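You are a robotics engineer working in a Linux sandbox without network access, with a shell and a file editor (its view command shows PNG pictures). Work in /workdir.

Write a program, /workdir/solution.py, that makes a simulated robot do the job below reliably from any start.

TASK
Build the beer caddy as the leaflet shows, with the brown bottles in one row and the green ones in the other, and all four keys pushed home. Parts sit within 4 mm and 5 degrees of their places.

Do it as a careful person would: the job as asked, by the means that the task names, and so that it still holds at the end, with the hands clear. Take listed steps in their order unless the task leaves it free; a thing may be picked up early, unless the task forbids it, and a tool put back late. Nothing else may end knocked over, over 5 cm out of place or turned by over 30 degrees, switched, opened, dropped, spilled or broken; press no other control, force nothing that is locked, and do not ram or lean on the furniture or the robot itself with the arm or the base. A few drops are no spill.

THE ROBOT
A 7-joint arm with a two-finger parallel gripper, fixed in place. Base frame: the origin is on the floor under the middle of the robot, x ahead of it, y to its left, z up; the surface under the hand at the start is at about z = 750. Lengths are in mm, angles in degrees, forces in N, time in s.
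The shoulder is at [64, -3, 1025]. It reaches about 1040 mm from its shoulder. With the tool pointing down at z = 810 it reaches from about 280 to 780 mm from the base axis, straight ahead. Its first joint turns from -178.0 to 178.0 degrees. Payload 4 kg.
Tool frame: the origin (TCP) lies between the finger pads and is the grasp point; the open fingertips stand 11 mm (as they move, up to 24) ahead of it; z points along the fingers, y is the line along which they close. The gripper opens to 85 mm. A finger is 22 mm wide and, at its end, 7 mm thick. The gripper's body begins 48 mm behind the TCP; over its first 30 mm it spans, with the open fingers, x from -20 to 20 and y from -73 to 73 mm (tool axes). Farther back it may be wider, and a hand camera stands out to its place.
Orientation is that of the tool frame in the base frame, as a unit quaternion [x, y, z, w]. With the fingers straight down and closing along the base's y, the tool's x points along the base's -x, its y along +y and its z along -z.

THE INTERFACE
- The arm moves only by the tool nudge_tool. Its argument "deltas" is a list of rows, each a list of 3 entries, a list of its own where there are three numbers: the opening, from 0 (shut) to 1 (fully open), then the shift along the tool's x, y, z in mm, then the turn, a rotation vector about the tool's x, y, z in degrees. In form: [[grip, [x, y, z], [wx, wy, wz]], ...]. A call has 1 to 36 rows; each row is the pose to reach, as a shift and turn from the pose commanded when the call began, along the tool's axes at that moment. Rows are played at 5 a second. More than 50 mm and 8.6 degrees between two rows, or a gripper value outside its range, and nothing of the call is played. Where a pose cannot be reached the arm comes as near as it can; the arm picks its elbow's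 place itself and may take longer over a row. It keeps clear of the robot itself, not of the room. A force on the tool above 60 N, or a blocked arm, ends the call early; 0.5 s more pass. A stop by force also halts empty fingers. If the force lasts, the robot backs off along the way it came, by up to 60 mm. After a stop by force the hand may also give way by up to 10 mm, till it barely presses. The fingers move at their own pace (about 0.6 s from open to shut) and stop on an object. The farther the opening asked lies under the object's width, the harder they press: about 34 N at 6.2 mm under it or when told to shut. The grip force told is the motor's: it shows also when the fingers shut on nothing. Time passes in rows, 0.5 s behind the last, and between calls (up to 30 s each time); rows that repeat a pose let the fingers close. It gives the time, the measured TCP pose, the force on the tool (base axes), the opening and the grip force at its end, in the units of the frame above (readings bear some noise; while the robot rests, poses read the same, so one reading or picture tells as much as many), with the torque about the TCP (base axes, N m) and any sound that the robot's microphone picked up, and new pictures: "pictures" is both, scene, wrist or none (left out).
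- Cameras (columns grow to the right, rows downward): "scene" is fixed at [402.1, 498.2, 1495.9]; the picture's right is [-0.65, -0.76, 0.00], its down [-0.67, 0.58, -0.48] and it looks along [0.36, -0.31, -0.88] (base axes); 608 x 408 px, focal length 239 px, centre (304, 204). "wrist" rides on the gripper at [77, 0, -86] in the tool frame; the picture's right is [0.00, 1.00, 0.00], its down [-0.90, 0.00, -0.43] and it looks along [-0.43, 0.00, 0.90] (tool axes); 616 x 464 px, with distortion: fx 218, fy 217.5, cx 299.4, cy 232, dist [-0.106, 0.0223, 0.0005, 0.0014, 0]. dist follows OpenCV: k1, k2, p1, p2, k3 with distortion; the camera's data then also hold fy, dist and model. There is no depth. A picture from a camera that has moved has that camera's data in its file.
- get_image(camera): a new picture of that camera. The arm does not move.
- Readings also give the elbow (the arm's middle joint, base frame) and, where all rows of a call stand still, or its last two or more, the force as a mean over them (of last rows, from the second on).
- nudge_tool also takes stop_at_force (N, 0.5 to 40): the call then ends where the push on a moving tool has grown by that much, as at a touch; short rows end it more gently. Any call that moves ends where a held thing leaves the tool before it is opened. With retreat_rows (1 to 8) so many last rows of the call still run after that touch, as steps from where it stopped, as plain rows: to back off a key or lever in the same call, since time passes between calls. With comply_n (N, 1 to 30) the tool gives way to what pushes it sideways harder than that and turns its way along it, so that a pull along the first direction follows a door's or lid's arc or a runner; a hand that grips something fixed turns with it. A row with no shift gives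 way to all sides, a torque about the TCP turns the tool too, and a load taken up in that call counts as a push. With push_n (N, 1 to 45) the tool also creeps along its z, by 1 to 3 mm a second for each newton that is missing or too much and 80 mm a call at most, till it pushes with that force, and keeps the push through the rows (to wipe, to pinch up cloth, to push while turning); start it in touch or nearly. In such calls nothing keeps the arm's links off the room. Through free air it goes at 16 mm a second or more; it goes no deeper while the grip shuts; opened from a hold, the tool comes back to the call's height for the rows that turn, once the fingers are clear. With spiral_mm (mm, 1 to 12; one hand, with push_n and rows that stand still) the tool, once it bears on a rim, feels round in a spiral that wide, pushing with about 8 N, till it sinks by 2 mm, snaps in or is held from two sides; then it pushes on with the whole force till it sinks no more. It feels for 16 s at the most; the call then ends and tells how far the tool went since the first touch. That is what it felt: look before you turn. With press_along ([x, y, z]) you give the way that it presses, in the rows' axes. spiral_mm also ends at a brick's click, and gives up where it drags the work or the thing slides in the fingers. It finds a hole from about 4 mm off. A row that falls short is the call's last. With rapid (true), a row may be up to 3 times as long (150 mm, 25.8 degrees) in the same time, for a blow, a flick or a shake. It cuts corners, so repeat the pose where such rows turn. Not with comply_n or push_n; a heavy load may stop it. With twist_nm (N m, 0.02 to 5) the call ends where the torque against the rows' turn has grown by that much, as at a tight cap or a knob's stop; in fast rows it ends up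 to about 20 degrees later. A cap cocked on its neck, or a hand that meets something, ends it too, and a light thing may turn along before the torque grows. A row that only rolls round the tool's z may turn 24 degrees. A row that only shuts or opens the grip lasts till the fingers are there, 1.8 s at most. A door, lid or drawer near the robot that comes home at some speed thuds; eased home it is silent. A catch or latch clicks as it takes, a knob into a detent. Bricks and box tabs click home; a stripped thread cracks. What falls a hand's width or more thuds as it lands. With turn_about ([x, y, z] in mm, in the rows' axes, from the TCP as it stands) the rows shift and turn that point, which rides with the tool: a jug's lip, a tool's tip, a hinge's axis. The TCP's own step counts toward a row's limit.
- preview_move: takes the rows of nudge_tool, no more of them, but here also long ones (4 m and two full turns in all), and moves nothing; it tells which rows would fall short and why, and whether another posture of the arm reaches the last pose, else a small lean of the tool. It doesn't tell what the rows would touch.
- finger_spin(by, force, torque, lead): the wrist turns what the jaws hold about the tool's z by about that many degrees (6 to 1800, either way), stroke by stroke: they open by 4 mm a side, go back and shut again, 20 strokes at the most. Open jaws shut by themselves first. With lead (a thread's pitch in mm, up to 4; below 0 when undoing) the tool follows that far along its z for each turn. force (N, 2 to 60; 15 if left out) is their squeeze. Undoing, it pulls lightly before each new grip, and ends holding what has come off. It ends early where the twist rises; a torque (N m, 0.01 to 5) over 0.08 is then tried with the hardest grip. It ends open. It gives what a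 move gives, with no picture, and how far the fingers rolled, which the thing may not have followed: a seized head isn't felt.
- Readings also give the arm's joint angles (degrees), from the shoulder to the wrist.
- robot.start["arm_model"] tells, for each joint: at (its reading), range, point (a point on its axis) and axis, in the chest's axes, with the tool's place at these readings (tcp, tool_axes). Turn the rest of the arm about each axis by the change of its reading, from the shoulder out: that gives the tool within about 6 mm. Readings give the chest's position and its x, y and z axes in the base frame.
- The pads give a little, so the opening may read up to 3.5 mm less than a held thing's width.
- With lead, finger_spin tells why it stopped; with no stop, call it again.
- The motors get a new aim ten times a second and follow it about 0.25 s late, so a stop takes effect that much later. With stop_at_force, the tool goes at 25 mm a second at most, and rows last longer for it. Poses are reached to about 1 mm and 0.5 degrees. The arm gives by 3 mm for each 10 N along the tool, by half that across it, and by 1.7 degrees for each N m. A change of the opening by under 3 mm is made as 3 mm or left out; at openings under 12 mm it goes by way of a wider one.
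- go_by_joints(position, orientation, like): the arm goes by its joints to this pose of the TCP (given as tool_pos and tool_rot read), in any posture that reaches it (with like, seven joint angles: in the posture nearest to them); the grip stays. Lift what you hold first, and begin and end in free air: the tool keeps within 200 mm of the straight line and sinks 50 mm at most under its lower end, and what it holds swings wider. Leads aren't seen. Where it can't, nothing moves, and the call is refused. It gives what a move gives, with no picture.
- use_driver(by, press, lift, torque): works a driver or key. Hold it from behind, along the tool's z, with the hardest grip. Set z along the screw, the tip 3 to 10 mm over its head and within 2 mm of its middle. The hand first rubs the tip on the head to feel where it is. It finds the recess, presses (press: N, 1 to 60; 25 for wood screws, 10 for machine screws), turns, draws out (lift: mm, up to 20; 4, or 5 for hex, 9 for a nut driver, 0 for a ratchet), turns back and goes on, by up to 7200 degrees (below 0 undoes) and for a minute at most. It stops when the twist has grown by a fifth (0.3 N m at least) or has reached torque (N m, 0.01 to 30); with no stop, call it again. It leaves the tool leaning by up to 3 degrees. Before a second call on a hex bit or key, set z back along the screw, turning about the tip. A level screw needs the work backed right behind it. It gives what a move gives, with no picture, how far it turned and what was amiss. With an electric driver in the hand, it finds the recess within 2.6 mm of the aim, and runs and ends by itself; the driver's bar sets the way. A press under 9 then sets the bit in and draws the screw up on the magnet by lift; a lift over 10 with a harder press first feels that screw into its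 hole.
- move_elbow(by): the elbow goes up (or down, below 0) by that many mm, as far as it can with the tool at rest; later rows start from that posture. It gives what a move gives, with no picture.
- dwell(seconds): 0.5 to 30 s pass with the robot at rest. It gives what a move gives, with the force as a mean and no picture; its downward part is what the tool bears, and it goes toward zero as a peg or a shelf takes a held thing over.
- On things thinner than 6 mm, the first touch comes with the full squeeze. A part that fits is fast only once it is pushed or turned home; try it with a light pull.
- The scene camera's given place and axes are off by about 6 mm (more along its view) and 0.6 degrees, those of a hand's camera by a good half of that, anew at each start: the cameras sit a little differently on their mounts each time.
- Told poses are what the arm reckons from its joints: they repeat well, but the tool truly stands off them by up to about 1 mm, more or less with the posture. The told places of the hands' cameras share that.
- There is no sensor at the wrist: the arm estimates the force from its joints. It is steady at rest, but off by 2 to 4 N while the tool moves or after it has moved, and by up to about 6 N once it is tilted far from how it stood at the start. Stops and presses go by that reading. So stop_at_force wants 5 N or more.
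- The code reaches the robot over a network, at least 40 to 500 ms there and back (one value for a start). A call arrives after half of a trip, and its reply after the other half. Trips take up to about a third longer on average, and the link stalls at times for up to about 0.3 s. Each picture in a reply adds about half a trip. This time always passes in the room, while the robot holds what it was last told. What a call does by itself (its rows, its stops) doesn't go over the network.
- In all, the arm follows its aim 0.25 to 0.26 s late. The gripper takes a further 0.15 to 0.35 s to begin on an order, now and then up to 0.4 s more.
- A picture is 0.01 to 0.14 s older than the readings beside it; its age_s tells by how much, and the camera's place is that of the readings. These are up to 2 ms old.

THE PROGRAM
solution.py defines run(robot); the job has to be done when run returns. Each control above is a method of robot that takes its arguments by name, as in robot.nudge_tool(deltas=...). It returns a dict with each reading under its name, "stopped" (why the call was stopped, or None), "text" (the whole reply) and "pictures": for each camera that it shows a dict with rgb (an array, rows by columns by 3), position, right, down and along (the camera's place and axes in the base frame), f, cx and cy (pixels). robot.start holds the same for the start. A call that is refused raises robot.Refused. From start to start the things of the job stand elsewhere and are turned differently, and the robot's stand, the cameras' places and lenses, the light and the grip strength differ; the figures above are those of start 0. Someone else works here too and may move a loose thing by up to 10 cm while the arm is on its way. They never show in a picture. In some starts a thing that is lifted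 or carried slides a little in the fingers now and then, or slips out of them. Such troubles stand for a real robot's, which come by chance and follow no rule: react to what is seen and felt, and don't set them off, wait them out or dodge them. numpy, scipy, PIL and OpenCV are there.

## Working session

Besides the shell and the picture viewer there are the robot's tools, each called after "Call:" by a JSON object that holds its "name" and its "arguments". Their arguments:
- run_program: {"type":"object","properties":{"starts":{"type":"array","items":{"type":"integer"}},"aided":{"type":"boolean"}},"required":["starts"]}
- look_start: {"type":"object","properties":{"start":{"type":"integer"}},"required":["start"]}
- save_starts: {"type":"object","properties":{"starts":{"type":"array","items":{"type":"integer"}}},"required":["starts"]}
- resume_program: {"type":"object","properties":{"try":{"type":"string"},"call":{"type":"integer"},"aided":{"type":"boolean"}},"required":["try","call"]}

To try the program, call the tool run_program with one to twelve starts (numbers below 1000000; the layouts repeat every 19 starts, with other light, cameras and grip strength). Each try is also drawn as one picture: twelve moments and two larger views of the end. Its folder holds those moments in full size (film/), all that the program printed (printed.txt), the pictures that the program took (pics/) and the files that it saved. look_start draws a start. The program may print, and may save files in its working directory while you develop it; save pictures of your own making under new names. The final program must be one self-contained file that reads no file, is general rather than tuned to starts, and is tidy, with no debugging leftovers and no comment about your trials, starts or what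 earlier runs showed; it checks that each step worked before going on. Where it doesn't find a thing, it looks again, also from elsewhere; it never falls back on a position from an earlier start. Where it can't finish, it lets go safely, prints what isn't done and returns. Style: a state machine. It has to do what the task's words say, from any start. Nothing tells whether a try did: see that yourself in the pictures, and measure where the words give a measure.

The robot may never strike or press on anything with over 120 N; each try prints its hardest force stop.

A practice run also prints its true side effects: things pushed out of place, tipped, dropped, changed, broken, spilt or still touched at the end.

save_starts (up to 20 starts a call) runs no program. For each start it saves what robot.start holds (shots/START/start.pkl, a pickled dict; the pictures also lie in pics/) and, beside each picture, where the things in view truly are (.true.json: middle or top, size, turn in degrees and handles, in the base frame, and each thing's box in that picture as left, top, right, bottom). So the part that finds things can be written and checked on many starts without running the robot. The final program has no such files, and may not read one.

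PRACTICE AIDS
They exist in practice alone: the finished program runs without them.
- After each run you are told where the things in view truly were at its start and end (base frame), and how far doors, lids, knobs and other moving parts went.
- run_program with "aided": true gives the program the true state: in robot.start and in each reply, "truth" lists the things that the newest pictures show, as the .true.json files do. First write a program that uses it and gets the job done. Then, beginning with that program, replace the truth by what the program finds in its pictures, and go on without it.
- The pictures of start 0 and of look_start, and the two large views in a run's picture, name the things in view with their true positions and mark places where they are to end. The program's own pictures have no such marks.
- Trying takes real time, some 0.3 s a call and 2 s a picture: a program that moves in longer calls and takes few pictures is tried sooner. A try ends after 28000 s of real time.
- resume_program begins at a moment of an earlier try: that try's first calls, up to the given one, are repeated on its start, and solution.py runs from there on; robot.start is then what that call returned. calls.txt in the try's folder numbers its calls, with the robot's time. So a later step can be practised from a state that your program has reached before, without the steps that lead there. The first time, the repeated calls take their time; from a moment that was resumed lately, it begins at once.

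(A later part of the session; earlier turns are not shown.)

```bash
cd /workdir && cat src/e_find.py src/f_arm.py
```

```text
# ---------------------------------------------------------------- finding things

class Chart:
    """Level maps of the table's surroundings, as a set of views shows them."""

    def __init__(self, views, low=(190, -750), high=(1050, 750), cell=3.0):
        self.views, self.low, self.cell = views, np.array(low, float), cell
        self.grid = np.stack(np.meshgrid(np.arange(low[0], high[0], cell), np.arange(low[1], high[1], cell)), -1)
        self.maps = {}

    def level(self, colour, z):
        if (colour, z) not in self.maps:
            points = np.dstack([self.grid, np.full(self.grid.shape[:2], z)])
            self.maps[colour, z] = evidence(self.views, colour, points, 0.04 * len(self.views)).astype(np.float32)
        return self.maps[colour, z]

    def match(self, pattern, yaw=0.0):
        """The pattern's score at each cell. A pattern lists (colour, height, weight, points in x and y)."""
        score = 0.0
        for colour, z, weight, points in pattern:
            cells = np.round(points[:, :2] @ turn(z=yaw)[:2, :2].T / self.cell).astype(int)
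            half = np.abs(cells).max()
            kernel = np.zeros((2 * half + 1, 2 * half + 1), np.float32)
            np.add.at(kernel, (cells[:, 1] + half, cells[:, 0] + half), weight / len(cells))
            score = score + cv2.filter2D(self.level(colour, z), -1, kernel, borderType=cv2.BORDER_CONSTANT)
        return score

    def peaks(self, pattern, yaws=(0.0,), count=1, apart=40.0):
        """The best places of a pattern: (score, x, y, yaw)."""
        scores = np.array([self.match(pattern, yaw) for yaw in yaws])
        best, found = scores.max(0), []
        for _ in range(count):
            row, column = np.unravel_index(best.argmax(), best.shape)
            found.append((best[row, column], *self.grid[row, column], yaws[scores[:, row, column].argmax()]))
            best[norm(self.grid - self.grid[row, column]) < apart] = -9
        return found


def outline_pattern(colour, placed, z, base, rim=12.0):
    """The cut through some shapes at a height has the colour, and a rim round it hasn't."""
    points = box(np.arange(-200, 201, 3), np.arange(-200, 201, 3), [z])
    distance = np.min([shape.distance(carry(inv(T), points)) for shape, T in placed], 0)
    return [(colour, base + z, 1.0, points[distance < 0.1]),
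            (colour, base + z, -1.0, points[(distance > 3) & (distance < 3 + rim)])]


def carry_all(poses, points):
    return points @ poses[:, :3, :3].transpose(0, 2, 1) + poses[:, None, :3, 3]


def face_spots(centre, size, count):
    """Points spread over a box's faces, each with its share of the face as a vector along the face's normal."""
    steps = (np.arange(count) + 0.5) / count - 0.5
    spots = np.vstack([np.roll(box((-0.5, 0.5), steps, steps), axis, 1) for axis in range(3)])
    areas = np.repeat(np.diag(np.prod(size) / np.array(size)) / count ** 2, 2 * count ** 2, 0)
    return centre + spots * size, areas


KEY_HEAD = np.array([0.0, 0.0, 33.0])
KEY_FACES = [("orange", 1.0, *face_spots(KEY_HEAD, (14, 22, 22), 4)),
             ("shank", 0.5, *face_spots((0, 0, 10), (13, 9, 18), 2))]


def key_likeness(views, poses):
    """The area of a key's outline that has its colours, less the area that hasn't, in units of its head."""
    total, weight = 0.0, 0.1
    for view in views:
        sight = view.eye - carry(poses[0], KEY_HEAD)
        local = sight / norm(sight) @ poses[:, :3, :3]
        shown = sample(view.unmasked, view.pixels(carry(poses[0], KEY_FACES[0][2]))).mean() ** 2
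        for colour, worth, points, areas in KEY_FACES if shown > 0.1 else ():
            pixels = view.pixels(carry_all(poses, points))
            agreement = (2 * sample(view.colours[colour], pixels) - 1) * sample(view.unmasked, pixels)
            total = total + shown * worth * np.sum(agreement * np.abs(local @ areas.T), 1) / 1100
        weight += shown
    return total / weight + np.zeros(len(poses))


def likeness(views, kind, poses):
    """For each pose of a part, how well its marks show their colours (0 to 1)."""
    poses = np.asarray(poses).reshape(-1, 4, 4)
    if kind is key_kind:
        return key_likeness(views, poses)
    total = 0.0
    for colour, points in kind.marks:
        total = total + evidence(views, colour, carry_all(poses, points)).mean(1) * len(points)
    return total / sum(len(points) for _, points in kind.marks)


def poses_from(values):
    poses = np.tile(np.eye(4), (len(values), 1, 1))
    poses[:, :3, :3], poses[:, :3, 3] = Rotation.from_rotvec(values[:, 3:], degrees=True).as_matrix(), values[:, :3]
    return poses


def settle(views, kind, pose, leeway, tries=150):
    """Varies a pose along and about the base axes till the part's colours agree best."""
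    pivot = shift(*carry(pose, KEY_HEAD if kind is key_kind else kind.shape.centre))
    chance = np.random.default_rng(0)
    mean, spread = np.zeros(6), np.array(leeway, float)
    for _ in range(5):
        values = mean + spread * chance.standard_normal((tries, 6))
        best = values[np.argsort(-likeness(views, kind, pivot @ poses_from(values) @ inv(pivot) @ pose))[:tries // 12]]
        mean, spread = best.mean(0), np.minimum(1.2 * best.std(0), spread)
    pose = pivot @ screw(mean) @ inv(pivot) @ pose
    return likeness(views, kind, pose)[0], pose


def fit_pose(views, placed, pose, leeway, others=(), reaches=(5, 3, 2, 2)):
    """Fits a rigid group of shapes by its edges, shifting and turning it along and about the base axes."""
    pivot = shift(*carry(pose @ placed[0][1], placed[0][0].centre))
    free = np.flatnonzero(leeway)

    def moved(values):
        full = np.zeros(6)
        full[free] = values
        return pivot @ screw(full) @ inv(pivot) @ pose

    fit = fit_edges(views, lambda values, _: [(shape, moved(values) @ T) for shape, T in placed],
                    np.array(leeway, float)[free], reaches, others, group=len(placed))
    fit.pose = moved(fit.values)
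    return fit


def level_leeway(mm, degrees):
    return mm, mm, 0, 0, 0, degrees


def alone(shape):
    return [(shape, np.eye(4))]


def calibrate(views, floor, reaches, others=()):
    """Finds the correction of the camera's place together with the floor's pose. Returns that pose."""
    def moved(values):
        return floor @ flat(values[6], values[7], 0, values[8])

    fit = fit_edges(views, lambda values, _: [(FLOOR, moved(values))], (5, 5, 5, 0.6, 0.6, 0.6, 5, 5, 4), reaches, others,
                    mount=lambda values: screw(values[:6]), start=np.r_[unscrew(views[0].camera.mount), 0, 0, 0])
    return moved(fit.values) if fit.share > 0.3 else None


def spot_floor(chart):
    score, x, y, yaw = chart.peaks(outline_pattern("wood", alone(FLOOR), 25, TABLE), np.arange(0, 180, 4))[0]
    return flat(x, y, TABLE, yaw) if score > 0.4 else None


def find_rack(chart):
    panels = [(kind.shape, T) for kind, T in RACK_SLOTS]
    pale = [(kind.shape, T) for kind, T in RACK_SLOTS if kind is not side_kind]
    base = TABLE + BOARD
    pattern = outline_pattern("bright", pale[:3], 50, base, 20) + outline_pattern("bright", pale[3:], 200, base, 30)
    pattern.append(("table", base, -1.0, box((-150, -135, 135, 150), np.arange(-190, 20, 10), [0])))
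    pattern.append(("table", base, 1.0, box((-175, 175), np.arange(-190, 60, 10), [0])))
    score, x, y, yaw = chart.peaks(pattern, np.arange(-45, 46, 3))[0]
    fit = fit_pose(chart.views, panels + alone(RACK), flat(x, y, base, yaw), level_leeway(5, 3), (), (6, 4, 3, 2))
    return fit.pose if score > 1.0 and fit.share > 0.35 else None


def find_tray(chart):
    base = TABLE + BOARD
    xs, ys = np.arange(-150, 151, 10), np.arange(-70, 181, 10)
    pattern = outline_pattern("wood", alone(Shape(TRAY.solids[1:5])), 23, base) + [
        ("table", base, -1.0, np.vstack([box(xs, (-72, 182), [0]), box((-150, 150), ys, [0])])),
        ("table", base, 1.0, np.vstack([box(xs, (-90, 200), [0]), box((-168, 168), ys, [0])]))]
    score, x, y, yaw = chart.peaks(pattern, np.arange(-45, 46, 3))[0]
    fit = fit_pose(chart.views, alone(TRAY), flat(x, y, base, yaw), level_leeway(4, 3), (), (4, 3, 2, 2))
    return fit.pose if score > 0.6 else None


def find_leaflet(chart):
    def band(z, xs):
        return box(xs, [LEAFLET_SLOPE * z], [0])

    wide = np.arange(-200, 201, 10)
    pattern = [("white", TABLE + 12, 1.0, band(12, wide)), ("white", TABLE, -1.0, box(wide, (-8, -16), [0])),
               ("white", TABLE + 220, 0.5, band(220, wide)), ("white", TABLE + 120, 1.0, band(120, (-202, -190, 190, 202))),
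               ("white", TABLE + 120, -1.0, band(120, (-230, -220, 220, 230)))]
    score, x, y, yaw = chart.peaks(pattern, np.arange(-140, -39, 2))[0]
    return flat(x, y, TABLE, yaw) if score > 1.0 else None


def find_table(chart):
    """A map of the cells that are well within the table's top."""
    green = cv2.morphologyEx((chart.level("table", TABLE) > 0.6).astype(np.uint8), cv2.MORPH_OPEN, np.ones((7, 7)))
    table = np.zeros_like(green)
    cv2.fillConvexPoly(table, cv2.convexHull(cv2.findNonZero(green)), 1)
    return cv2.erode(table, np.ones((7, 7)), borderValue=0) > 0


def lying(kind, centre, yaw, roll=0.0):
    """A bottle or key on its side, with its head or neck along yaw."""
    return shift(*centre) @ turn(z=yaw) @ turn(y=90) @ turn(z=roll) @ shift(*-kind.shape.centre)


def refit_bottle(views, kind, pose, others=()):
    if tilt_of(pose) < 45:
        return fit_pose(views, alone(BOTTLE), pose, (4, 4, 0, 0, 0, 0), others, (4, 3, 2, 2))
    return fit_pose(views, alone(BOTTLE), pose, (5, 5, 4, 4, 4, 4), others, (6, 4, 3, 2))


def find_bottles(chart, world, kind, count):
    """Poses of up to `count` loose bottles of a kind, standing or lying."""
    (glass, _), (cap, _) = kind.marks
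    views, starts = chart.views, []
    standing = [(cap, TABLE + 195, 1.0, circle(7, 0)), (cap, TABLE + 195, -0.7, circle(24, 0)),
                (glass, TABLE + 150, 0.7, circle(6, 0)), (glass, TABLE + 70, 0.7, circle(15, 0))]
    for _, x, y, _ in chart.peaks(standing, count=count + 3):
        starts.append(settle(views, kind, shift(x, y, world.ground((x, y, 0))), (4, 4, 0, 0, 0, 0), tries=60)[1])
    on_its_side = outline_pattern(glass, [(BOTTLE, lying(kind, (0, 0, 0), 0))], 0, TABLE + 30)
    for _, x, y, yaw in chart.peaks(on_its_side, np.arange(0, 360, 10), 3, 70):
        starts.append(settle(views, kind, lying(kind, (x, y, world.ground((x, y, 0)) + 27.6), yaw), (3, 3, 3, 3, 3, 3))[1])
    offers = []
    for start in starts:
        fit = refit_bottle(views, kind, start)
        offers.append((likeness(views, kind, fit.pose)[0] * min(fit.share, fit.count / 250), fit.pose))
    found, axis = [], box([0], [0], np.arange(20, 181, 10))
    taken = [(t.shape, t.pose) for t in world.built()] + world.fixtures()
    for score, pose in sorted(offers, key=lambda offer: -offer[0]):
        free = all(shape.distance(carry(inv(T) @ pose, axis)).min() > 4 for shape, T in taken + found)
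        if score > 0.2 and free and len(found) < count:
            found.append((BOTTLE, pose))
    return [pose for _, pose in found]


def fit_key(views, world, head):
    """Tries the ways a key can rest near a point, and returns the best score and pose."""
    ground, offers = world.ground(head), []
    others = [(shape, T) for shape, T in world.bodies() if shape is not KEY]
    rests = [(np.eye(4), ground + 33, 180), (turn(y=90), ground + 7, 360), (turn(x=90), ground + 11, 360),
             (turn(x=180), ground + 11, 180)]
    if ground > TABLE and norm(carry(world.tray, SOCKETS)[:, :2] - head[:2]).min() < 12:
        rests[0] = np.eye(4), ground + SOCKET_TOP + 11, 180

    def offer(start, search, leeway, handicap):
        fit = fit_pose(views, alone(KEY), settle(views, key_kind, start, search)[1], leeway, others, (2, 1.5))
        sunk = max(0.0, TABLE - 1 - carry(fit.pose, KEY.corners)[:, 2].min())
        handicap += 0.03 * sunk + 0.15 * (fit.pose[2, 2] < -0.7)
        offers.append((0.7 * likeness(views, key_kind, fit.pose)[0] + 0.5 * fit.share - handicap, fit.pose))

    around, lump = box(np.arange(-14, 15, 2), np.arange(-14, 15, 2), [0]), box((-6, 6), (-6, 6), (-6, 6))
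    for rest, z, period in rests:
        spots = around + (head[0], head[1], z)
        x, y, _ = spots[(evidence(views, "orange", spots[:, None] + lump).mean(1) - 0.004 * norm(around)).argmax()]
        tried = [flat(x + dx, y + dy, z, yaw) @ rest @ shift(*-KEY_HEAD)
                 for yaw in range(0, period, 15) for dx in (-2, 0, 2) for dy in (-2, 0, 2)]
        offer(tried[likeness(views, key_kind, tried).argmax()], level_leeway(1.5, 8), level_leeway(1.5, 6), 0.0)
    for _, start in sorted(offers, key=lambda offer: -offer[0])[:3]:
        offer(start, (2, 2, 4, 15, 15, 15), (1.5, 1.5, 1.5, 6, 6, 6), 0.07)
    return max(offers, key=lambda offer: offer[0])


def find_keys(chart, world, count):
    """Poses of up to `count` loose keys."""
    offers = []
    for z in TABLE + np.arange(8, 45, 9):
        pattern = [("orange", z, 1.0, circle(4, 0, 6)), ("orange", z, -1.0, circle(21, 0, 16))]
        offers += [(score, np.array([x, y, z])) for score, x, y, _ in chart.peaks(pattern, count=8, apart=18)]
    found, tried = [], [carry(t.pose, KEY_HEAD) for t in world.built(key_kind)]
    for score, head in sorted(offers, key=lambda offer: -offer[0]):
        if score > 0.55 and all(norm((head - other) * (1, 1, 0.4)) > 17 for other in tried) and len(found) <= count:
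            fit, pose = fit_key(chart.views, world, head)
            if all(norm(carry(pose, KEY_HEAD) - other) > 12 for other in tried):
                found.append((score + fit, pose))
            tried += [head, carry(pose, KEY_HEAD)]
    return [pose for _, pose in sorted(found, key=lambda offer: -offer[0])[:count]]


def refit(views, world, thing):
    """Fits a loose part near its last pose. The fit's `found` tells whether the part is there."""
    others = world.bodies([thing])
    if thing.kind in BOTTLES:
        fit = refit_bottle(views, thing.kind, thing.pose, others)
    elif thing.kind is key_kind:
        resting = np.abs(thing.pose[2, :3]).max() > 0.999
        leeway = level_leeway(2, 5) if resting else (1.5, 1.5, 1, 3, 3, 3)
        fit = fit_pose(views, alone(KEY), thing.pose, leeway, others, (4, 3, 2, 2))
    else:
        fit = fit_pose(views, alone(thing.shape), thing.pose, level_leeway(3, 1.5), others, (6, 4, 3, 2))
    fit.found = fit.share > 0.25 and fit.count > 12
    return fit


def fit_hold(views, world, thing, held, leeway, reaches):
    """Fits a part's pose in the hand together with the caddy's pose. `leeway` is for sliding (mm) and swivelling."""
    built = [t for t in world.built() if t is not thing]

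    def poses(values):
        return screw(values[:6]) @ held, world.floor.pose @ flat(values[6], values[7], 0, values[8])

    def layout(values, view):
        hold, caddy = poses(values)
        return [(thing.shape, view.tool @ hold)] + [(t.shape, caddy @ t.seat) for t in built]

    slide, swivel = leeway
    fit = fit_edges(views, layout, (slide, 0.3, slide, 0.2, swivel, 0.3, 3, 3, 1.5), reaches, world.bodies(built + [thing]))
    fit.held, fit.caddy = poses(fit.values)
    return fit


def fit_seat(views, world, thing):
    """Fits the caddy's pose together with how far one of its parts is off its seat (in the part's axes)."""
    rest, pivot = [t for t in world.built() if t is not thing], shift(*thing.shape.centre)

    def caddy(values):
        return world.floor.pose @ flat(values[6], values[7], 0, values[8])

    def layout(values, _):
        T = caddy(values)
        return [(thing.shape, T @ thing.seat @ pivot @ screw(values[:6]) @ inv(pivot))] + [(t.shape, T @ t.seat) for t in rest]

    fit = fit_edges(views, layout, (2, 2, 2, 1.5, 1.5, 1.5, 3, 3, 1.5), (6, 4, 3, 2), world.bodies(world.built()))
    fit.caddy = caddy(fit.values)
    return fit


def take_stock(chart, world):
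    """Finds the loose bottles and keys anew."""
    world.things = [t for t in world.things if t.seat is not None or t.kind not in BOTTLES + (key_kind,)]
    for kind in BOTTLES:
        world.things += [Thing(kind, T) for T in find_bottles(chart, world, kind, 3 - len(world.built(kind)))]
    hiding = [(t.shape, t.pose) for t in world.things if t.kind in BOTTLES]
    hiding += [(LEAFLET, world.leaflet)] * (world.leaflet is not None)
    uncovered = Chart([view.ignoring(hiding) for view in chart.views])
    world.things += [Thing(key_kind, T) for T in find_keys(uncovered, world, 4 - len(world.built(key_kind)))]


# ---------------------------------------------------------------- the arm

SHOULDER = np.array([60.0, 0.0, 1025.0])
UPPER_ARM, FOREARM, HAND_LENGTH = 420.8, 314.3, 309.5
ROLL_LIMIT = 168.0
FULL_OPENING = 85.0


def posture(T):
    """For the elbow-up arm at a tool pose: room to its limits (about degrees), the last joint's angle, the elbow."""
    wrist = T[:3, 3] - HAND_LENGTH * T[:3, 2] - SHOULDER
    span = norm(wrist)
    if not 242 < span < 722 or norm(wrist[:2]) < 150:
        return -1.0, 0.0, SHOULDER
    bend = np.arccos((span ** 2 - UPPER_ARM ** 2 - FOREARM ** 2) / (2 * UPPER_ARM * FOREARM))
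    lean = np.arccos(wrist[2] / span) - np.arcsin(FOREARM * np.sin(bend) / span)
    swing = turn(z=bearing(wrist))
    R = (swing @ turn(y=np.degrees(lean + bend)))[:3, :3].T @ T[:3, :3] * (-1, -1, 1)
    twist, nod, roll = np.degrees([-np.arctan2(R[1, 2], R[0, 2]), np.arccos(np.clip(R[2, 2], -1, 1)),
                                   -np.arctan2(R[2, 1], -R[2, 0])])
    room = min((span - 242) / 2, (722 - span) / 2, 140 - abs(twist), nod - 10, 114 - nod)
    return room, roll, SHOULDER + carry(swing, UPPER_ARM * np.array([np.sin(lean), 0, np.cos(lean)]))


def reach_room(poses, roll=None):
    """The least room to the arm's limits along some poses. Given the last joint's angle now, the first pose is the
    present one, and the way is only asked not to lead farther beyond a limit than that is."""
    least, allowance = 99.0, None
    for T in poses:
        room, angle, _ = posture(T)
        start = roll is not None and allowance is None
        roll = angle if roll is None else roll + wrap(angle - roll)
        rooms = np.array([room, ROLL_LIMIT - abs(roll)])
        if allowance is None:
            allowance = np.maximum(0.0, 6.0 - rooms) * start
        least = min(least, np.min(rooms + allowance))
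        if least < 0:
            break
    return least


def blend(A, B, fractions, winding=0):
    """Poses between A and B. The turn about the upright takes `winding` extra rounds."""
    change = Rotation.from_matrix(B[:3, :3] @ A[:3, :3].T).as_quat()
    roll = wrap(2 * np.degrees(np.arctan2(change[2], change[3]))) + 360 * winding
    rest = unscrew(inv(turn(z=roll) @ A) @ B)[3:]
    poses = []
    for f in fractions:
        T = turn(z=roll * f) @ A @ turn(*rest * f)
        T[:3, 3] = A[:3, 3] + f * (B[:3, 3] - A[:3, 3])
        poses.append(T)
    return poses


def leg(A, B, step=40.0, winding=0, degrees=8.0):
    """Evenly spaced poses from A (left out) to B, no farther apart than a row may be."""
    probe = blend(A, B, (0.0, 0.01), winding)
    angle = 100 * norm(unscrew(inv(probe[0]) @ probe[1])[3:])
    count = max(1, int(np.ceil(max(norm(B[:3, 3] - A[:3, 3]) / step, angle / degrees) - 1e-6)))
    return blend(A, B, np.arange(1, count + 1) / count, winding)


def chain(poses, step):
    return poses[:1] + [T for A, B in zip(poses, poses[1:]) for T in leg(A, B, step)]


class Arm:
    """Moves the tool to poses in the base frame, and keeps the newest readings.

    Rows count from the commanded pose, which the robot doesn't tell; `aim` is a running estimate of it.
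    """

    def __init__(self, robot):
        self.robot, self.camera = robot, Camera()
        self.opening = FULL_OPENING
        self.read(robot.start)
        self.forget_aim()
        self.camera.place = inv(self.pose) @ self.view().told

    def read(self, reply):
        self.reply = reply
        self.pose = shift(*reply["tool_pos"])
        self.pose[:3, :3] = Rotation.from_quat(reply["tool_rot"]).as_matrix()
        self.force = np.array(reply["ft_force"], float)
        self.width = float(reply["gripper_width"])
        self.roll = float(reply["joint angles"][-1])

    def forget_aim(self):
        self.aim, self.doubt = self.pose.copy(), np.array([3.0, 0.4]) ** 2

    def learn_aim(self):
        """Draws the estimate toward the measured pose; for a tool that touches nothing."""
        gain = self.doubt / (self.doubt + np.array([0.4, 0.08]) ** 2)
        self.aim = self.aim @ screw(np.repeat(gain, 3) * unscrew(inv(self.aim) @ self.pose))
        self.doubt = (1 - gain) * self.doubt + np.array([0.15, 0.02]) ** 2

    def play(self, poses, opening=None, free=False, **options):
        """Plays the poses as rows. Returns False if the arm was stopped or fell short."""
        if opening is not None:
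            self.opening = float(np.clip(opening, 0, FULL_OPENING))
        for first in range(0, len(poses), 36):
            batch = poses[first:first + 36]
            rows = [unscrew(inv(self.aim) @ T) for T in batch]
            self.read(self.robot.nudge_tool(
                deltas=[[self.opening / FULL_OPENING, row[:3].tolist(), row[3:].tolist()] for row in rows],
                pictures="none", **options))
            self.fell_short = "out of reach" in self.reply["text"]
            if self.reply["stopped"] or self.fell_short:
                self.forget_aim()
                return False
            self.doubt[0] += self.doubt[1] * np.radians(norm(rows[-1][:3])) ** 2
            self.aim = batch[-1].copy()
        if free:
            self.learn_aim()
        return True

    def move(self, *goals, step=40.0, **options):
        return self.play(chain([self.aim, *goals], step)[1:] + [goals[-1]], **options)

    def give(self, force):
        """How far the arm gives way to a force."""
        along = self.pose[:3, 2]
        return 0.15 * (force + along * (along @ force))

    def grip(self, opening):
        self.play([self.aim], opening)
        self.doubt[0] += 1.0

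    def view(self):
        return View(self.robot.get_image(camera="wrist")["pictures"]["wrist"], self.camera, self.pose.copy(), self.width)
```

```bash
cd /workdir && cat src/g_plan.py
```

```text
# ---------------------------------------------------------------- planning

STANDOFF = 50.0
LIFT = 45.0
FAR = 30.0


class Space:
    """The table and a list of bodies, to keep things clear of."""

    def __init__(self, bodies):
        self.bodies = [(shape, inv(T)) for shape, T in bodies]
        corners = [carry(T, shape.corners) for shape, T in bodies]
        self.low = np.array([c.min(0) for c in corners]).reshape(-1, 3)
        self.high = np.array([c.max(0) for c in corners]).reshape(-1, 3)

    def clearance(self, points, enough=FAR, table=True):
        """The least distance of the points from anything, up to `enough`."""
        low, high = points.min(0), points.max(0)
        least = min(enough, low[2] - TABLE) if table else enough
        for index in np.flatnonzero(np.all((self.low < high + least) & (self.high > low - least), 1)):
            shape, back = self.bodies[index]
            local = carry(back, points)
            near = np.all((local > shape.low - least) & (local < shape.high + least), 1)
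            if near.any():
                least = min(least, shape.distance(local[near]).min())
            if least < 0:
                break
        return least

    def hand_clearance(self, poses, opening, enough=FAR, least=0.0):
        """The hand's and the forearm's clearance along some poses; the search ends once it is under `least`."""
        for T in poses:
            enough = self.clearance(carry(T, hand_points(opening)), enough)
            if enough >= least and T[2, 3] - HAND_LENGTH * T[2, 2] < TABLE + 380:
                forearm = np.linspace(T[:3, 3] - HAND_LENGTH * T[:3, 2], posture(T)[2], 8)[:6]
                enough = self.clearance(forearm, enough + 75) - 75
            if enough < least:
                break
        return enough


class Step:
    """A part's way to where it is let go: in the caddy's frame if that is a seat, else in the base frame.

    The robot takes a look at way[-3], and the last leg is straight. `entries` are the distances from the way's end
    at which the part has to slip into something.
    """

    def __init__(self, kind, title, way, entries=(), seat=None):
        self.kind, self.title, self.way, self.entries, self.seat = kind, title, way, entries, seat

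    def placed(self, caddy):
        return self.way if self.seat is None else [caddy @ T for T in self.way]


def rest_step(kind, pose):
    return Step(kind, "set down the " + kind.name, [raised(pose, dz) for dz in (45, 18, 6, 0)])


def leaflet_jobs():
    """The jobs in the leaflet's order. Each is a list of alternative steps, of which one has to be done."""
    def seated(kind, title, way, entries):
        return Step(kind, title, way, entries, way[-1])

    def end(spin):
        way = [turn(z=spin) @ flat(x, 0, z, 90) for x, z in ((165, 45), (152, 10), (147, 0), (102, 0))]
        return [seated(end_kind, "end", way, [40])]

    def key(title, spin, z):
        seat = turn(z=spin) @ shift(115.4, 0, z - 22)
        return [seated(key_kind, title, [seat @ shift(x, 0, z) for x, z in ((22, 55), (3, 30), (0, 25), (0, 0))], [22])]

    def side(sign):
        way = [shift(0, sign * y, z) for y, z in ((90, 150), (67.5, 124), (67.5, 119), (67.5, 35))]
        return [seated(side_kind, "side", way, [80, 40])]

    def short(x):
        """It leans away from the end and is let go a little early, which keeps the knuckles off the end."""
        leaning = shift(x, 0, 78) @ turn(y=-2.4 * np.sign(x)) @ shift(z=-78)
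        way = [flat(0.3 * x, 0, z, 90) for z in (215, 135)] + [leaning @ flat(0, 0, z, 90) for z in (124, 119, 36)]
        return [Step(short_kind, "short divider", way, [79, 20], flat(x, 0, 26, 90))]

    def bottle(kind, x, y):
        way = [shift(0.5 * x, 1.3 * y, z) for z in (240, 135)] + [shift(x, y, z) for z in (124, 119, 26)]
        return [seated(kind, kind.name, way, [89, 60])]

    long_way = [flat(0, 0, 285, 20), flat(0, 0, 50, 20), shift(z=36), shift(z=30), shift(z=21)]
    handle_way = [shift(275, 0, 250), shift(254, 0, 238.1), shift(248, 0, 238.1), shift(0, 0, 238.1)]
    return ([end(0), end(180), key("floor key", 0, 26), key("floor key", 180, 26), side(1), side(-1),
             [seated(long_kind, "long divider", long_way, [5])], short(32.2), short(-32.2)]
            + [bottle(kind, x, y) for kind, y in zip(BOTTLES, (33, -33)) for x in (65.6, -65.6, 0)]
            + [[seated(handle_kind, "handle", [turn(z=spin) @ T for T in handle_way], [244, 40]) for spin in (0, 180)],
               key("handle key", 0, 254), key("handle key", 180, 254)])


def strain(poses, room, clearance, wanted):
    """What speaks against working at these tool poses."""
    lean = np.degrees(np.arccos(-poses[0][2, 2]))
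    return (lean / 40) ** 2 + 3 * ramp(room, 35, 0) ** 2 + 4 * ramp(clearance, wanted, 1) ** 2


def nearest_first(kind, pose, grasp):
    """The part's pose under each of its symmetries, with the tool's pose; the most upright and relaxed ones first."""
    offers = []
    for spin in kind.symmetries:
        T = pose @ spin @ grasp.hold
        room = reach_room([T]) if T[2, 2] < 0.05 else -1
        if room > 2:
            offers.append((strain([T], room, FAR, 9), spin))
    return sorted(offers, key=lambda offer: offer[0])


def best_hold(kind, way, grasp, space):
    """The best (cost, symmetry) for holding a part by a grasp along a way, and for the open hand at the way's end."""
    best = np.inf, None
    tight = 1.5 if kind in (key_kind, short_kind) else 2.5
    for bound, spin in nearest_first(kind, way[-1], grasp):
        if bound >= best[0]:
            break
        held = [T @ spin @ grasp.hold for T in reversed(way)]
        away = [held[0] @ shift(z=-back) for back in np.linspace(0, STANDOFF, 5)]
        clearance = space.hand_clearance(away[:1], grasp.opening, 9, tight)
        room = reach_room(away[:0:-1] + held) if clearance >= tight else -1
        if room > 2:
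            clearance = space.hand_clearance(away[1:], grasp.opening, clearance, tight)
            clearance = space.hand_clearance(held, grasp.width, clearance, tight)
            cost = strain(held, room, clearance, 3 * tight)
            if clearance >= tight and cost < best[0]:
                best = cost, spin
    return best


def lift_way(pose):
    """A loose part's way up from where it is, last pose first."""
    return [raised(pose, dz) for dz in (LIFT, 30, 15, 0)]


class Holds:
    """The grasps that work along a way, found as they are asked for."""

    def __init__(self, kind, way, space, shunned=()):
        self.kind, self.way, self.space = kind, way, space
        self.known = {grasp: (np.inf, None) for grasp in shunned}

    def __call__(self, grasp):
        if grasp not in self.known:
            self.known[grasp] = best_hold(self.kind, self.way, grasp, self.space)
        return self.known[grasp]


def shared_grasp(places, bound=np.inf):
    """The cheapest (cost, grasp) that works at all of some places, given as Holds."""
    best = bound, None
    for grasp in sorted(places[0].kind.grasps, key=lambda g: g.cost):
        cost = grasp.cost
        if cost >= best[0]:
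            break
        for holds in sorted(places, key=lambda holds: grasp not in holds.known):
            cost += holds(grasp)[0] if cost < best[0] else 0
        if cost < best[0]:
            best = cost, grasp
    return best


def step_holds(step, caddy, space):
    return Holds(step.kind, chain(step.placed(caddy), 16), space,
                 [g for g in step.kind.grasps if g.rough and step.seat is not None])


def on_bare_table(world, points):
    cells = np.round((points[:, :2] - world.chart.low) / world.chart.cell).astype(int)
    return np.all((cells >= 0) & (cells < world.table.shape[::-1])) and world.table[cells[:, 1], cells[:, 0]].all()


WORK_ZONE = Shape([box((-168, 168), (-92, 92), (0, 270)), box((-295, 295), (-72, 72), (80, 270))])


def within(zone, pose, things, margin=0.0):
    """The things that reach into a shape, or come that near to it."""
    space = Space([(zone, pose)])
    return [t for t in things if space.clearance(carry(t.pose, t.shape.surface), margin + 1, False) < margin]


def choose_site(world, jobs):
    """A place for the caddy at which the awkward steps can be done, with few things in the way."""
    movable = [t for t in world.loose() if t.kind in BOTTLES + (key_kind,)]
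    bodies = world.bodies([world.floor] + movable)
    space, offers = Space(bodies), []
    plan = box(np.linspace(-165, 165, 34), np.linspace(-92, 92, 19), [12])
    middle = (carry(world.rack, (0, 66, 0))[1] + carry(world.tray, (0, -80, 0))[1]) / 2
    for x, y, yaw in box(range(370, 621, 25), middle + np.arange(-60, 61, 15), range(0, 180, 10)):
        site = flat(x, y, TABLE, yaw)
        across = abs(wrap(yaw - bearing((x, y)) - 90, 180))
        clearance = space.clearance(carry(site, plan), 30, False) if across < 65 else 0
        if clearance > 5 and on_bare_table(world, carry(site, plan)):
            offers.append((2 * ramp(clearance, 30, 5) ** 2 + (across / 40) ** 2 + ((x - 490) / 120) ** 2
                           + 2 * len(within(WORK_ZONE, site, movable)), site))
    best, tried = (np.inf, None), 0
    for cost, site in sorted(offers, key=lambda offer: offer[0]):
        for index in (2, 3, 0, 1, 15, 16, 17):
            if cost < best[0]:
                built = [(FLOOR, site)] + [(job[0].kind.shape, site @ job[0].seat) for job in jobs[:index]]
                there = Space((bodies if index < 15 else world.fixtures()) + built)
                cost += min(shared_grasp([step_holds(step, site, there)])[0] for step in jobs[index])
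        best = min(best, (cost, site), key=lambda offer: offer[0])
        tried += best[1] is not None
        if tried > 20:
            break
    return best[1]


class Transfer:
    """One move of a part. At both ends the tool's pose is the part's pose, times a symmetry, times the grasp."""

    def __init__(self, thing, step, grasp, source, target):
        self.thing, self.step, self.grasp = thing, step, grasp
        self.take, self.put = source(grasp)[1], target(grasp)[1]


def free_spots(world, thing, count=14):
    """Roomy places on the bare table, outside the work zone."""
    space = Space(world.bodies([thing]) + [(WORK_ZONE, world.site)])
    radius = 25 + thing.shape.radius / 2
    offers, ring = [], np.vstack([circle(r, z) for r in (0, radius) for z in (5, thing.shape.high[2] / 2)])
    for spot in box(range(280, 781, 25), range(-650, 651, 25), [TABLE]):
        if 330 < norm(spot[:2]) < 770 and on_bare_table(world, spot + ring):
            clearance = space.clearance(spot + ring, 100, False)
            if clearance > 0:
                offers.append((abs(norm(spot[:2]) - 540) / 150 + norm(spot - thing.middle) / 600 - clearance / 40, spot))
    spots = []
    for _, spot in sorted(offers, key=lambda offer: offer[0]):
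        if len(spots) < count and all(norm(spot - other) > 65 for other in spots):
            spots.append(spot)
    return spots


def rest_steps(thing, spot):
    """Steps that stand or lay a part down at a spot."""
    kind, steps = thing.kind, []
    rests = [(np.eye(4), 1 if kind in BOTTLES else 180)]
    if tilt_of(thing.pose) > 45 or kind is key_kind:
        rests += [(turn(y=90), 360)] * (kind in BOTTLES or kind is key_kind)
        rests += [(turn(x=90), 360)] * (kind not in BOTTLES and bool(abs(thing.pose[2, 1]) > 0.5))
    for rest, period in rests:
        corners = carry(rest, kind.shape.corners)
        centred = shift(*-carry(rest, kind.shape.centre)[:2], -corners[:, 2].min()) @ rest
        steps += [rest_step(kind, flat(*spot, bearing(spot) + yaw) @ centred) for yaw in range(0, period, 45)]
    return steps


def plan_transfer(world, things, steps, shunned=()):
    """The best move of one of the things along one of the steps; else a move to a stopover on the way there.

    `shunned` lists (thing, grasp) that are not to be tried again.
    """
    def first_move(source, goals, stopovers, depth, bound):
        best = bound, None
        for tried, group in enumerate(stopovers if depth else [goals]):
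            for step, target in group:
                cost, grasp = shared_grasp([source, target], best[0])
                if grasp and depth:
                    cost += first_move(target, goals, [group], depth - 1, best[0] - cost)[0]
                if cost < best[0] - 1e-6:
                    best = cost, (step, grasp, source, target)
            if best[1] and tried > 3:
                break
        return best

    def options(thing):
        space = Space(world.bodies([thing]))

        def targets(ways):
            return [(step, step_holds(step, world.floor.pose, space)) for step in ways
                    if step.seat is not None or space.clearance(carry(step.way[-1], thing.shape.surface), 9, False) > 3]

        source = Holds(thing.kind, lift_way(thing.pose), space, [g for t, g in shunned if t is thing])
        return source, targets(steps), functools.cache(lambda: [targets(rest_steps(thing, spot))
                                                                for spot in free_spots(world, thing)])

    known, best = {thing: options(thing) for thing in things}, (np.inf, None)
    for depth in range(3):
        for thing, (source, goals, stopovers) in known.items():
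            cost, move = first_move(source, goals, stopovers() if depth else [], depth, best[0])
            if move:
                best = cost, Transfer(thing, *move)
        if best[1]:
            return best[1]
    return None


def viewpoint(world, arm, thing, earlier, distances, pitches=(0, 25)):
    """A tool pose that shows a thing well, from another side than the earlier views."""
    space, others = Space(world.bodies()), world.bodies([thing])
    points = carry(thing.pose, thing.shape.surface[::len(thing.shape.surface) // 25])
    offers = []
    for heading, distance, pitch in itertools.product(range(0, 360, 30), distances, pitches):
        T = hand_pose(thing.middle, heading, pitch) @ shift(*-carry(arm.camera.place, distance * np.array([0, -0.2, 0.98])))
        if reach_room([T]) > 8 and space.hand_clearance([T], FULL_OPENING, FAR, FAR) >= FAR:
            eye = carry(T, arm.camera.place[:3, 3])
            hidden = np.any([shape.hides(carry(inv(P), eye), carry(inv(P), points)) for shape, P in others], 0).mean()
            sight = (eye - thing.middle) / distance
            apart = min([1.0] + [norm(sight - (v.eye - thing.middle) / norm(v.eye - thing.middle)) for v in earlier])
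            offers.append((6 * hidden + distance / 100 + abs(posture(T)[1] - arm.roll) / 120 - 4 * apart, T))
    return min(offers, key=lambda offer: offer[0])[1] if offers else None


def via_poses(ends, count):
    """Poses for a roadmap: above and behind its ends, and scattered over the way between them."""
    chance = np.random.default_rng(count)
    for T in ends:
        yield from (raised(T, dz) for dz in (30, 65, 105, 145, 185, 230, 280))
        yield from (T @ shift(z=-back) for back in (30, 70))
    for _ in range(count):
        T, other = ends[::chance.choice((1, -1))]
        point = T[:3, 3] + chance.choice((0, 0, 1)) * chance.uniform() * (other[:3, 3] - T[:3, 3])
        wild = chance.uniform()
        point[:2] *= 1 + chance.uniform() * (470 / norm(point[:2]) - 1)
        point += wild * chance.normal(0, 40, 3) + chance.uniform(20, 330) * UP
        upright = hand_pose(point, bearing(T[:3, 1]) - 90 + wild ** 2 * chance.normal(0, 90))
        outward = np.cross(point, UP) / norm(point[:2]) * wild * chance.uniform(0, 35)
        via = turn(*outward) @ blend(T, upright, [min(1.0, chance.uniform(0, 2))])[0]
        via[:3, 3] = point
        yield via


def roadmap_route(start, roll, goal, clearance, lowest, margin, count):
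    """Searches a roadmap of about `count` poses for rows that keep a margin, or what there is of it near the ends.
    High ways are preferred."""
    def wanted(T):
        return min([margin] + [gap - 1.5 + 0.15 * norm(T[:2, 3] - end[:2, 3]) for end, gap in gaps])

    def clear(T):
        return clearance(T, wanted(T), wanted(T)) >= wanted(T)

    @functools.cache
    def stretch(i, j):
        for winding in (0, 1, -1):
            if reach_room([nodes[i]] + leg(nodes[i], nodes[j], 40, winding), rolls[i]) >= 0:
                poses = leg(nodes[i], nodes[j], 0.7 * margin, winding, margin / 5)
                if not all(map(clear, poses[2::4] + poses[0::4] + poses[1::2])):
                    return None
                pace = 16 + 24 * ramp(min(map(wanted, poses)), 5, 20)
                return leg(nodes[i], nodes[j], pace, winding, 2 + pace / 7) + [nodes[j]]
        return None

    gaps = [(T, clearance(T, FAR, -np.inf)) for T in (start, goal)]
    nodes = [start, goal] + [T for T in via_poses((start, goal), count) if reach_room([T]) > 4 and clear(T)]
    rolls = [roll] + [posture(T)[1] for T in nodes[1:]]
    places = np.array([np.r_[T[:2, 3], 1.5 * angle, T[2, 3], 150 * T[:3, 2]] for T, angle in zip(nodes, rolls)])
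    heights = np.array([lowest(T) for T in nodes])
    risk = 6 * ramp(np.minimum(heights[:, None], heights), TABLE + 295, TABLE + 50)
    lengths = 40 + norm(places[:, None] - places) + risk * np.maximum(norm(places[:, None, :3] - places[:, :3]) - 60, 0)
    for _ in range(4 * count):
        before, path = csgraph.dijkstra(lengths, indices=0, return_predecessors=True)[1], [1]
        while path[0] > 0:
            path.insert(0, int(before[path[0]]))
        if path[0] < 0:
            break
        blocked = next((pair for pair in zip(path, path[1:]) if stretch(*pair) is None), None)
        if blocked is None:
            return [T for pair in zip(path, path[1:]) for T in stretch(*pair)]
        lengths[blocked] = 0
    return None


def route(start, roll, goal, space, opening, load=None):
    """Rows from one tool pose to another that keep the hand, and the points of its load, clear of everything."""
    def clearance(T, enough, least):
        enough = space.hand_clearance([T], opening, enough, least)
        return enough if load is None or enough < least else space.clearance(carry(T, load), enough)

    def lowest(T):
        return carry(T, hand_points(opening) if load is None else load)[:, 2].min()

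    tries = (roadmap_route(start, roll, goal, clearance, lowest, *effort) for effort in ((22, 50), (14, 120), (7, 200)))
    return next(filter(None, tries), None)
```

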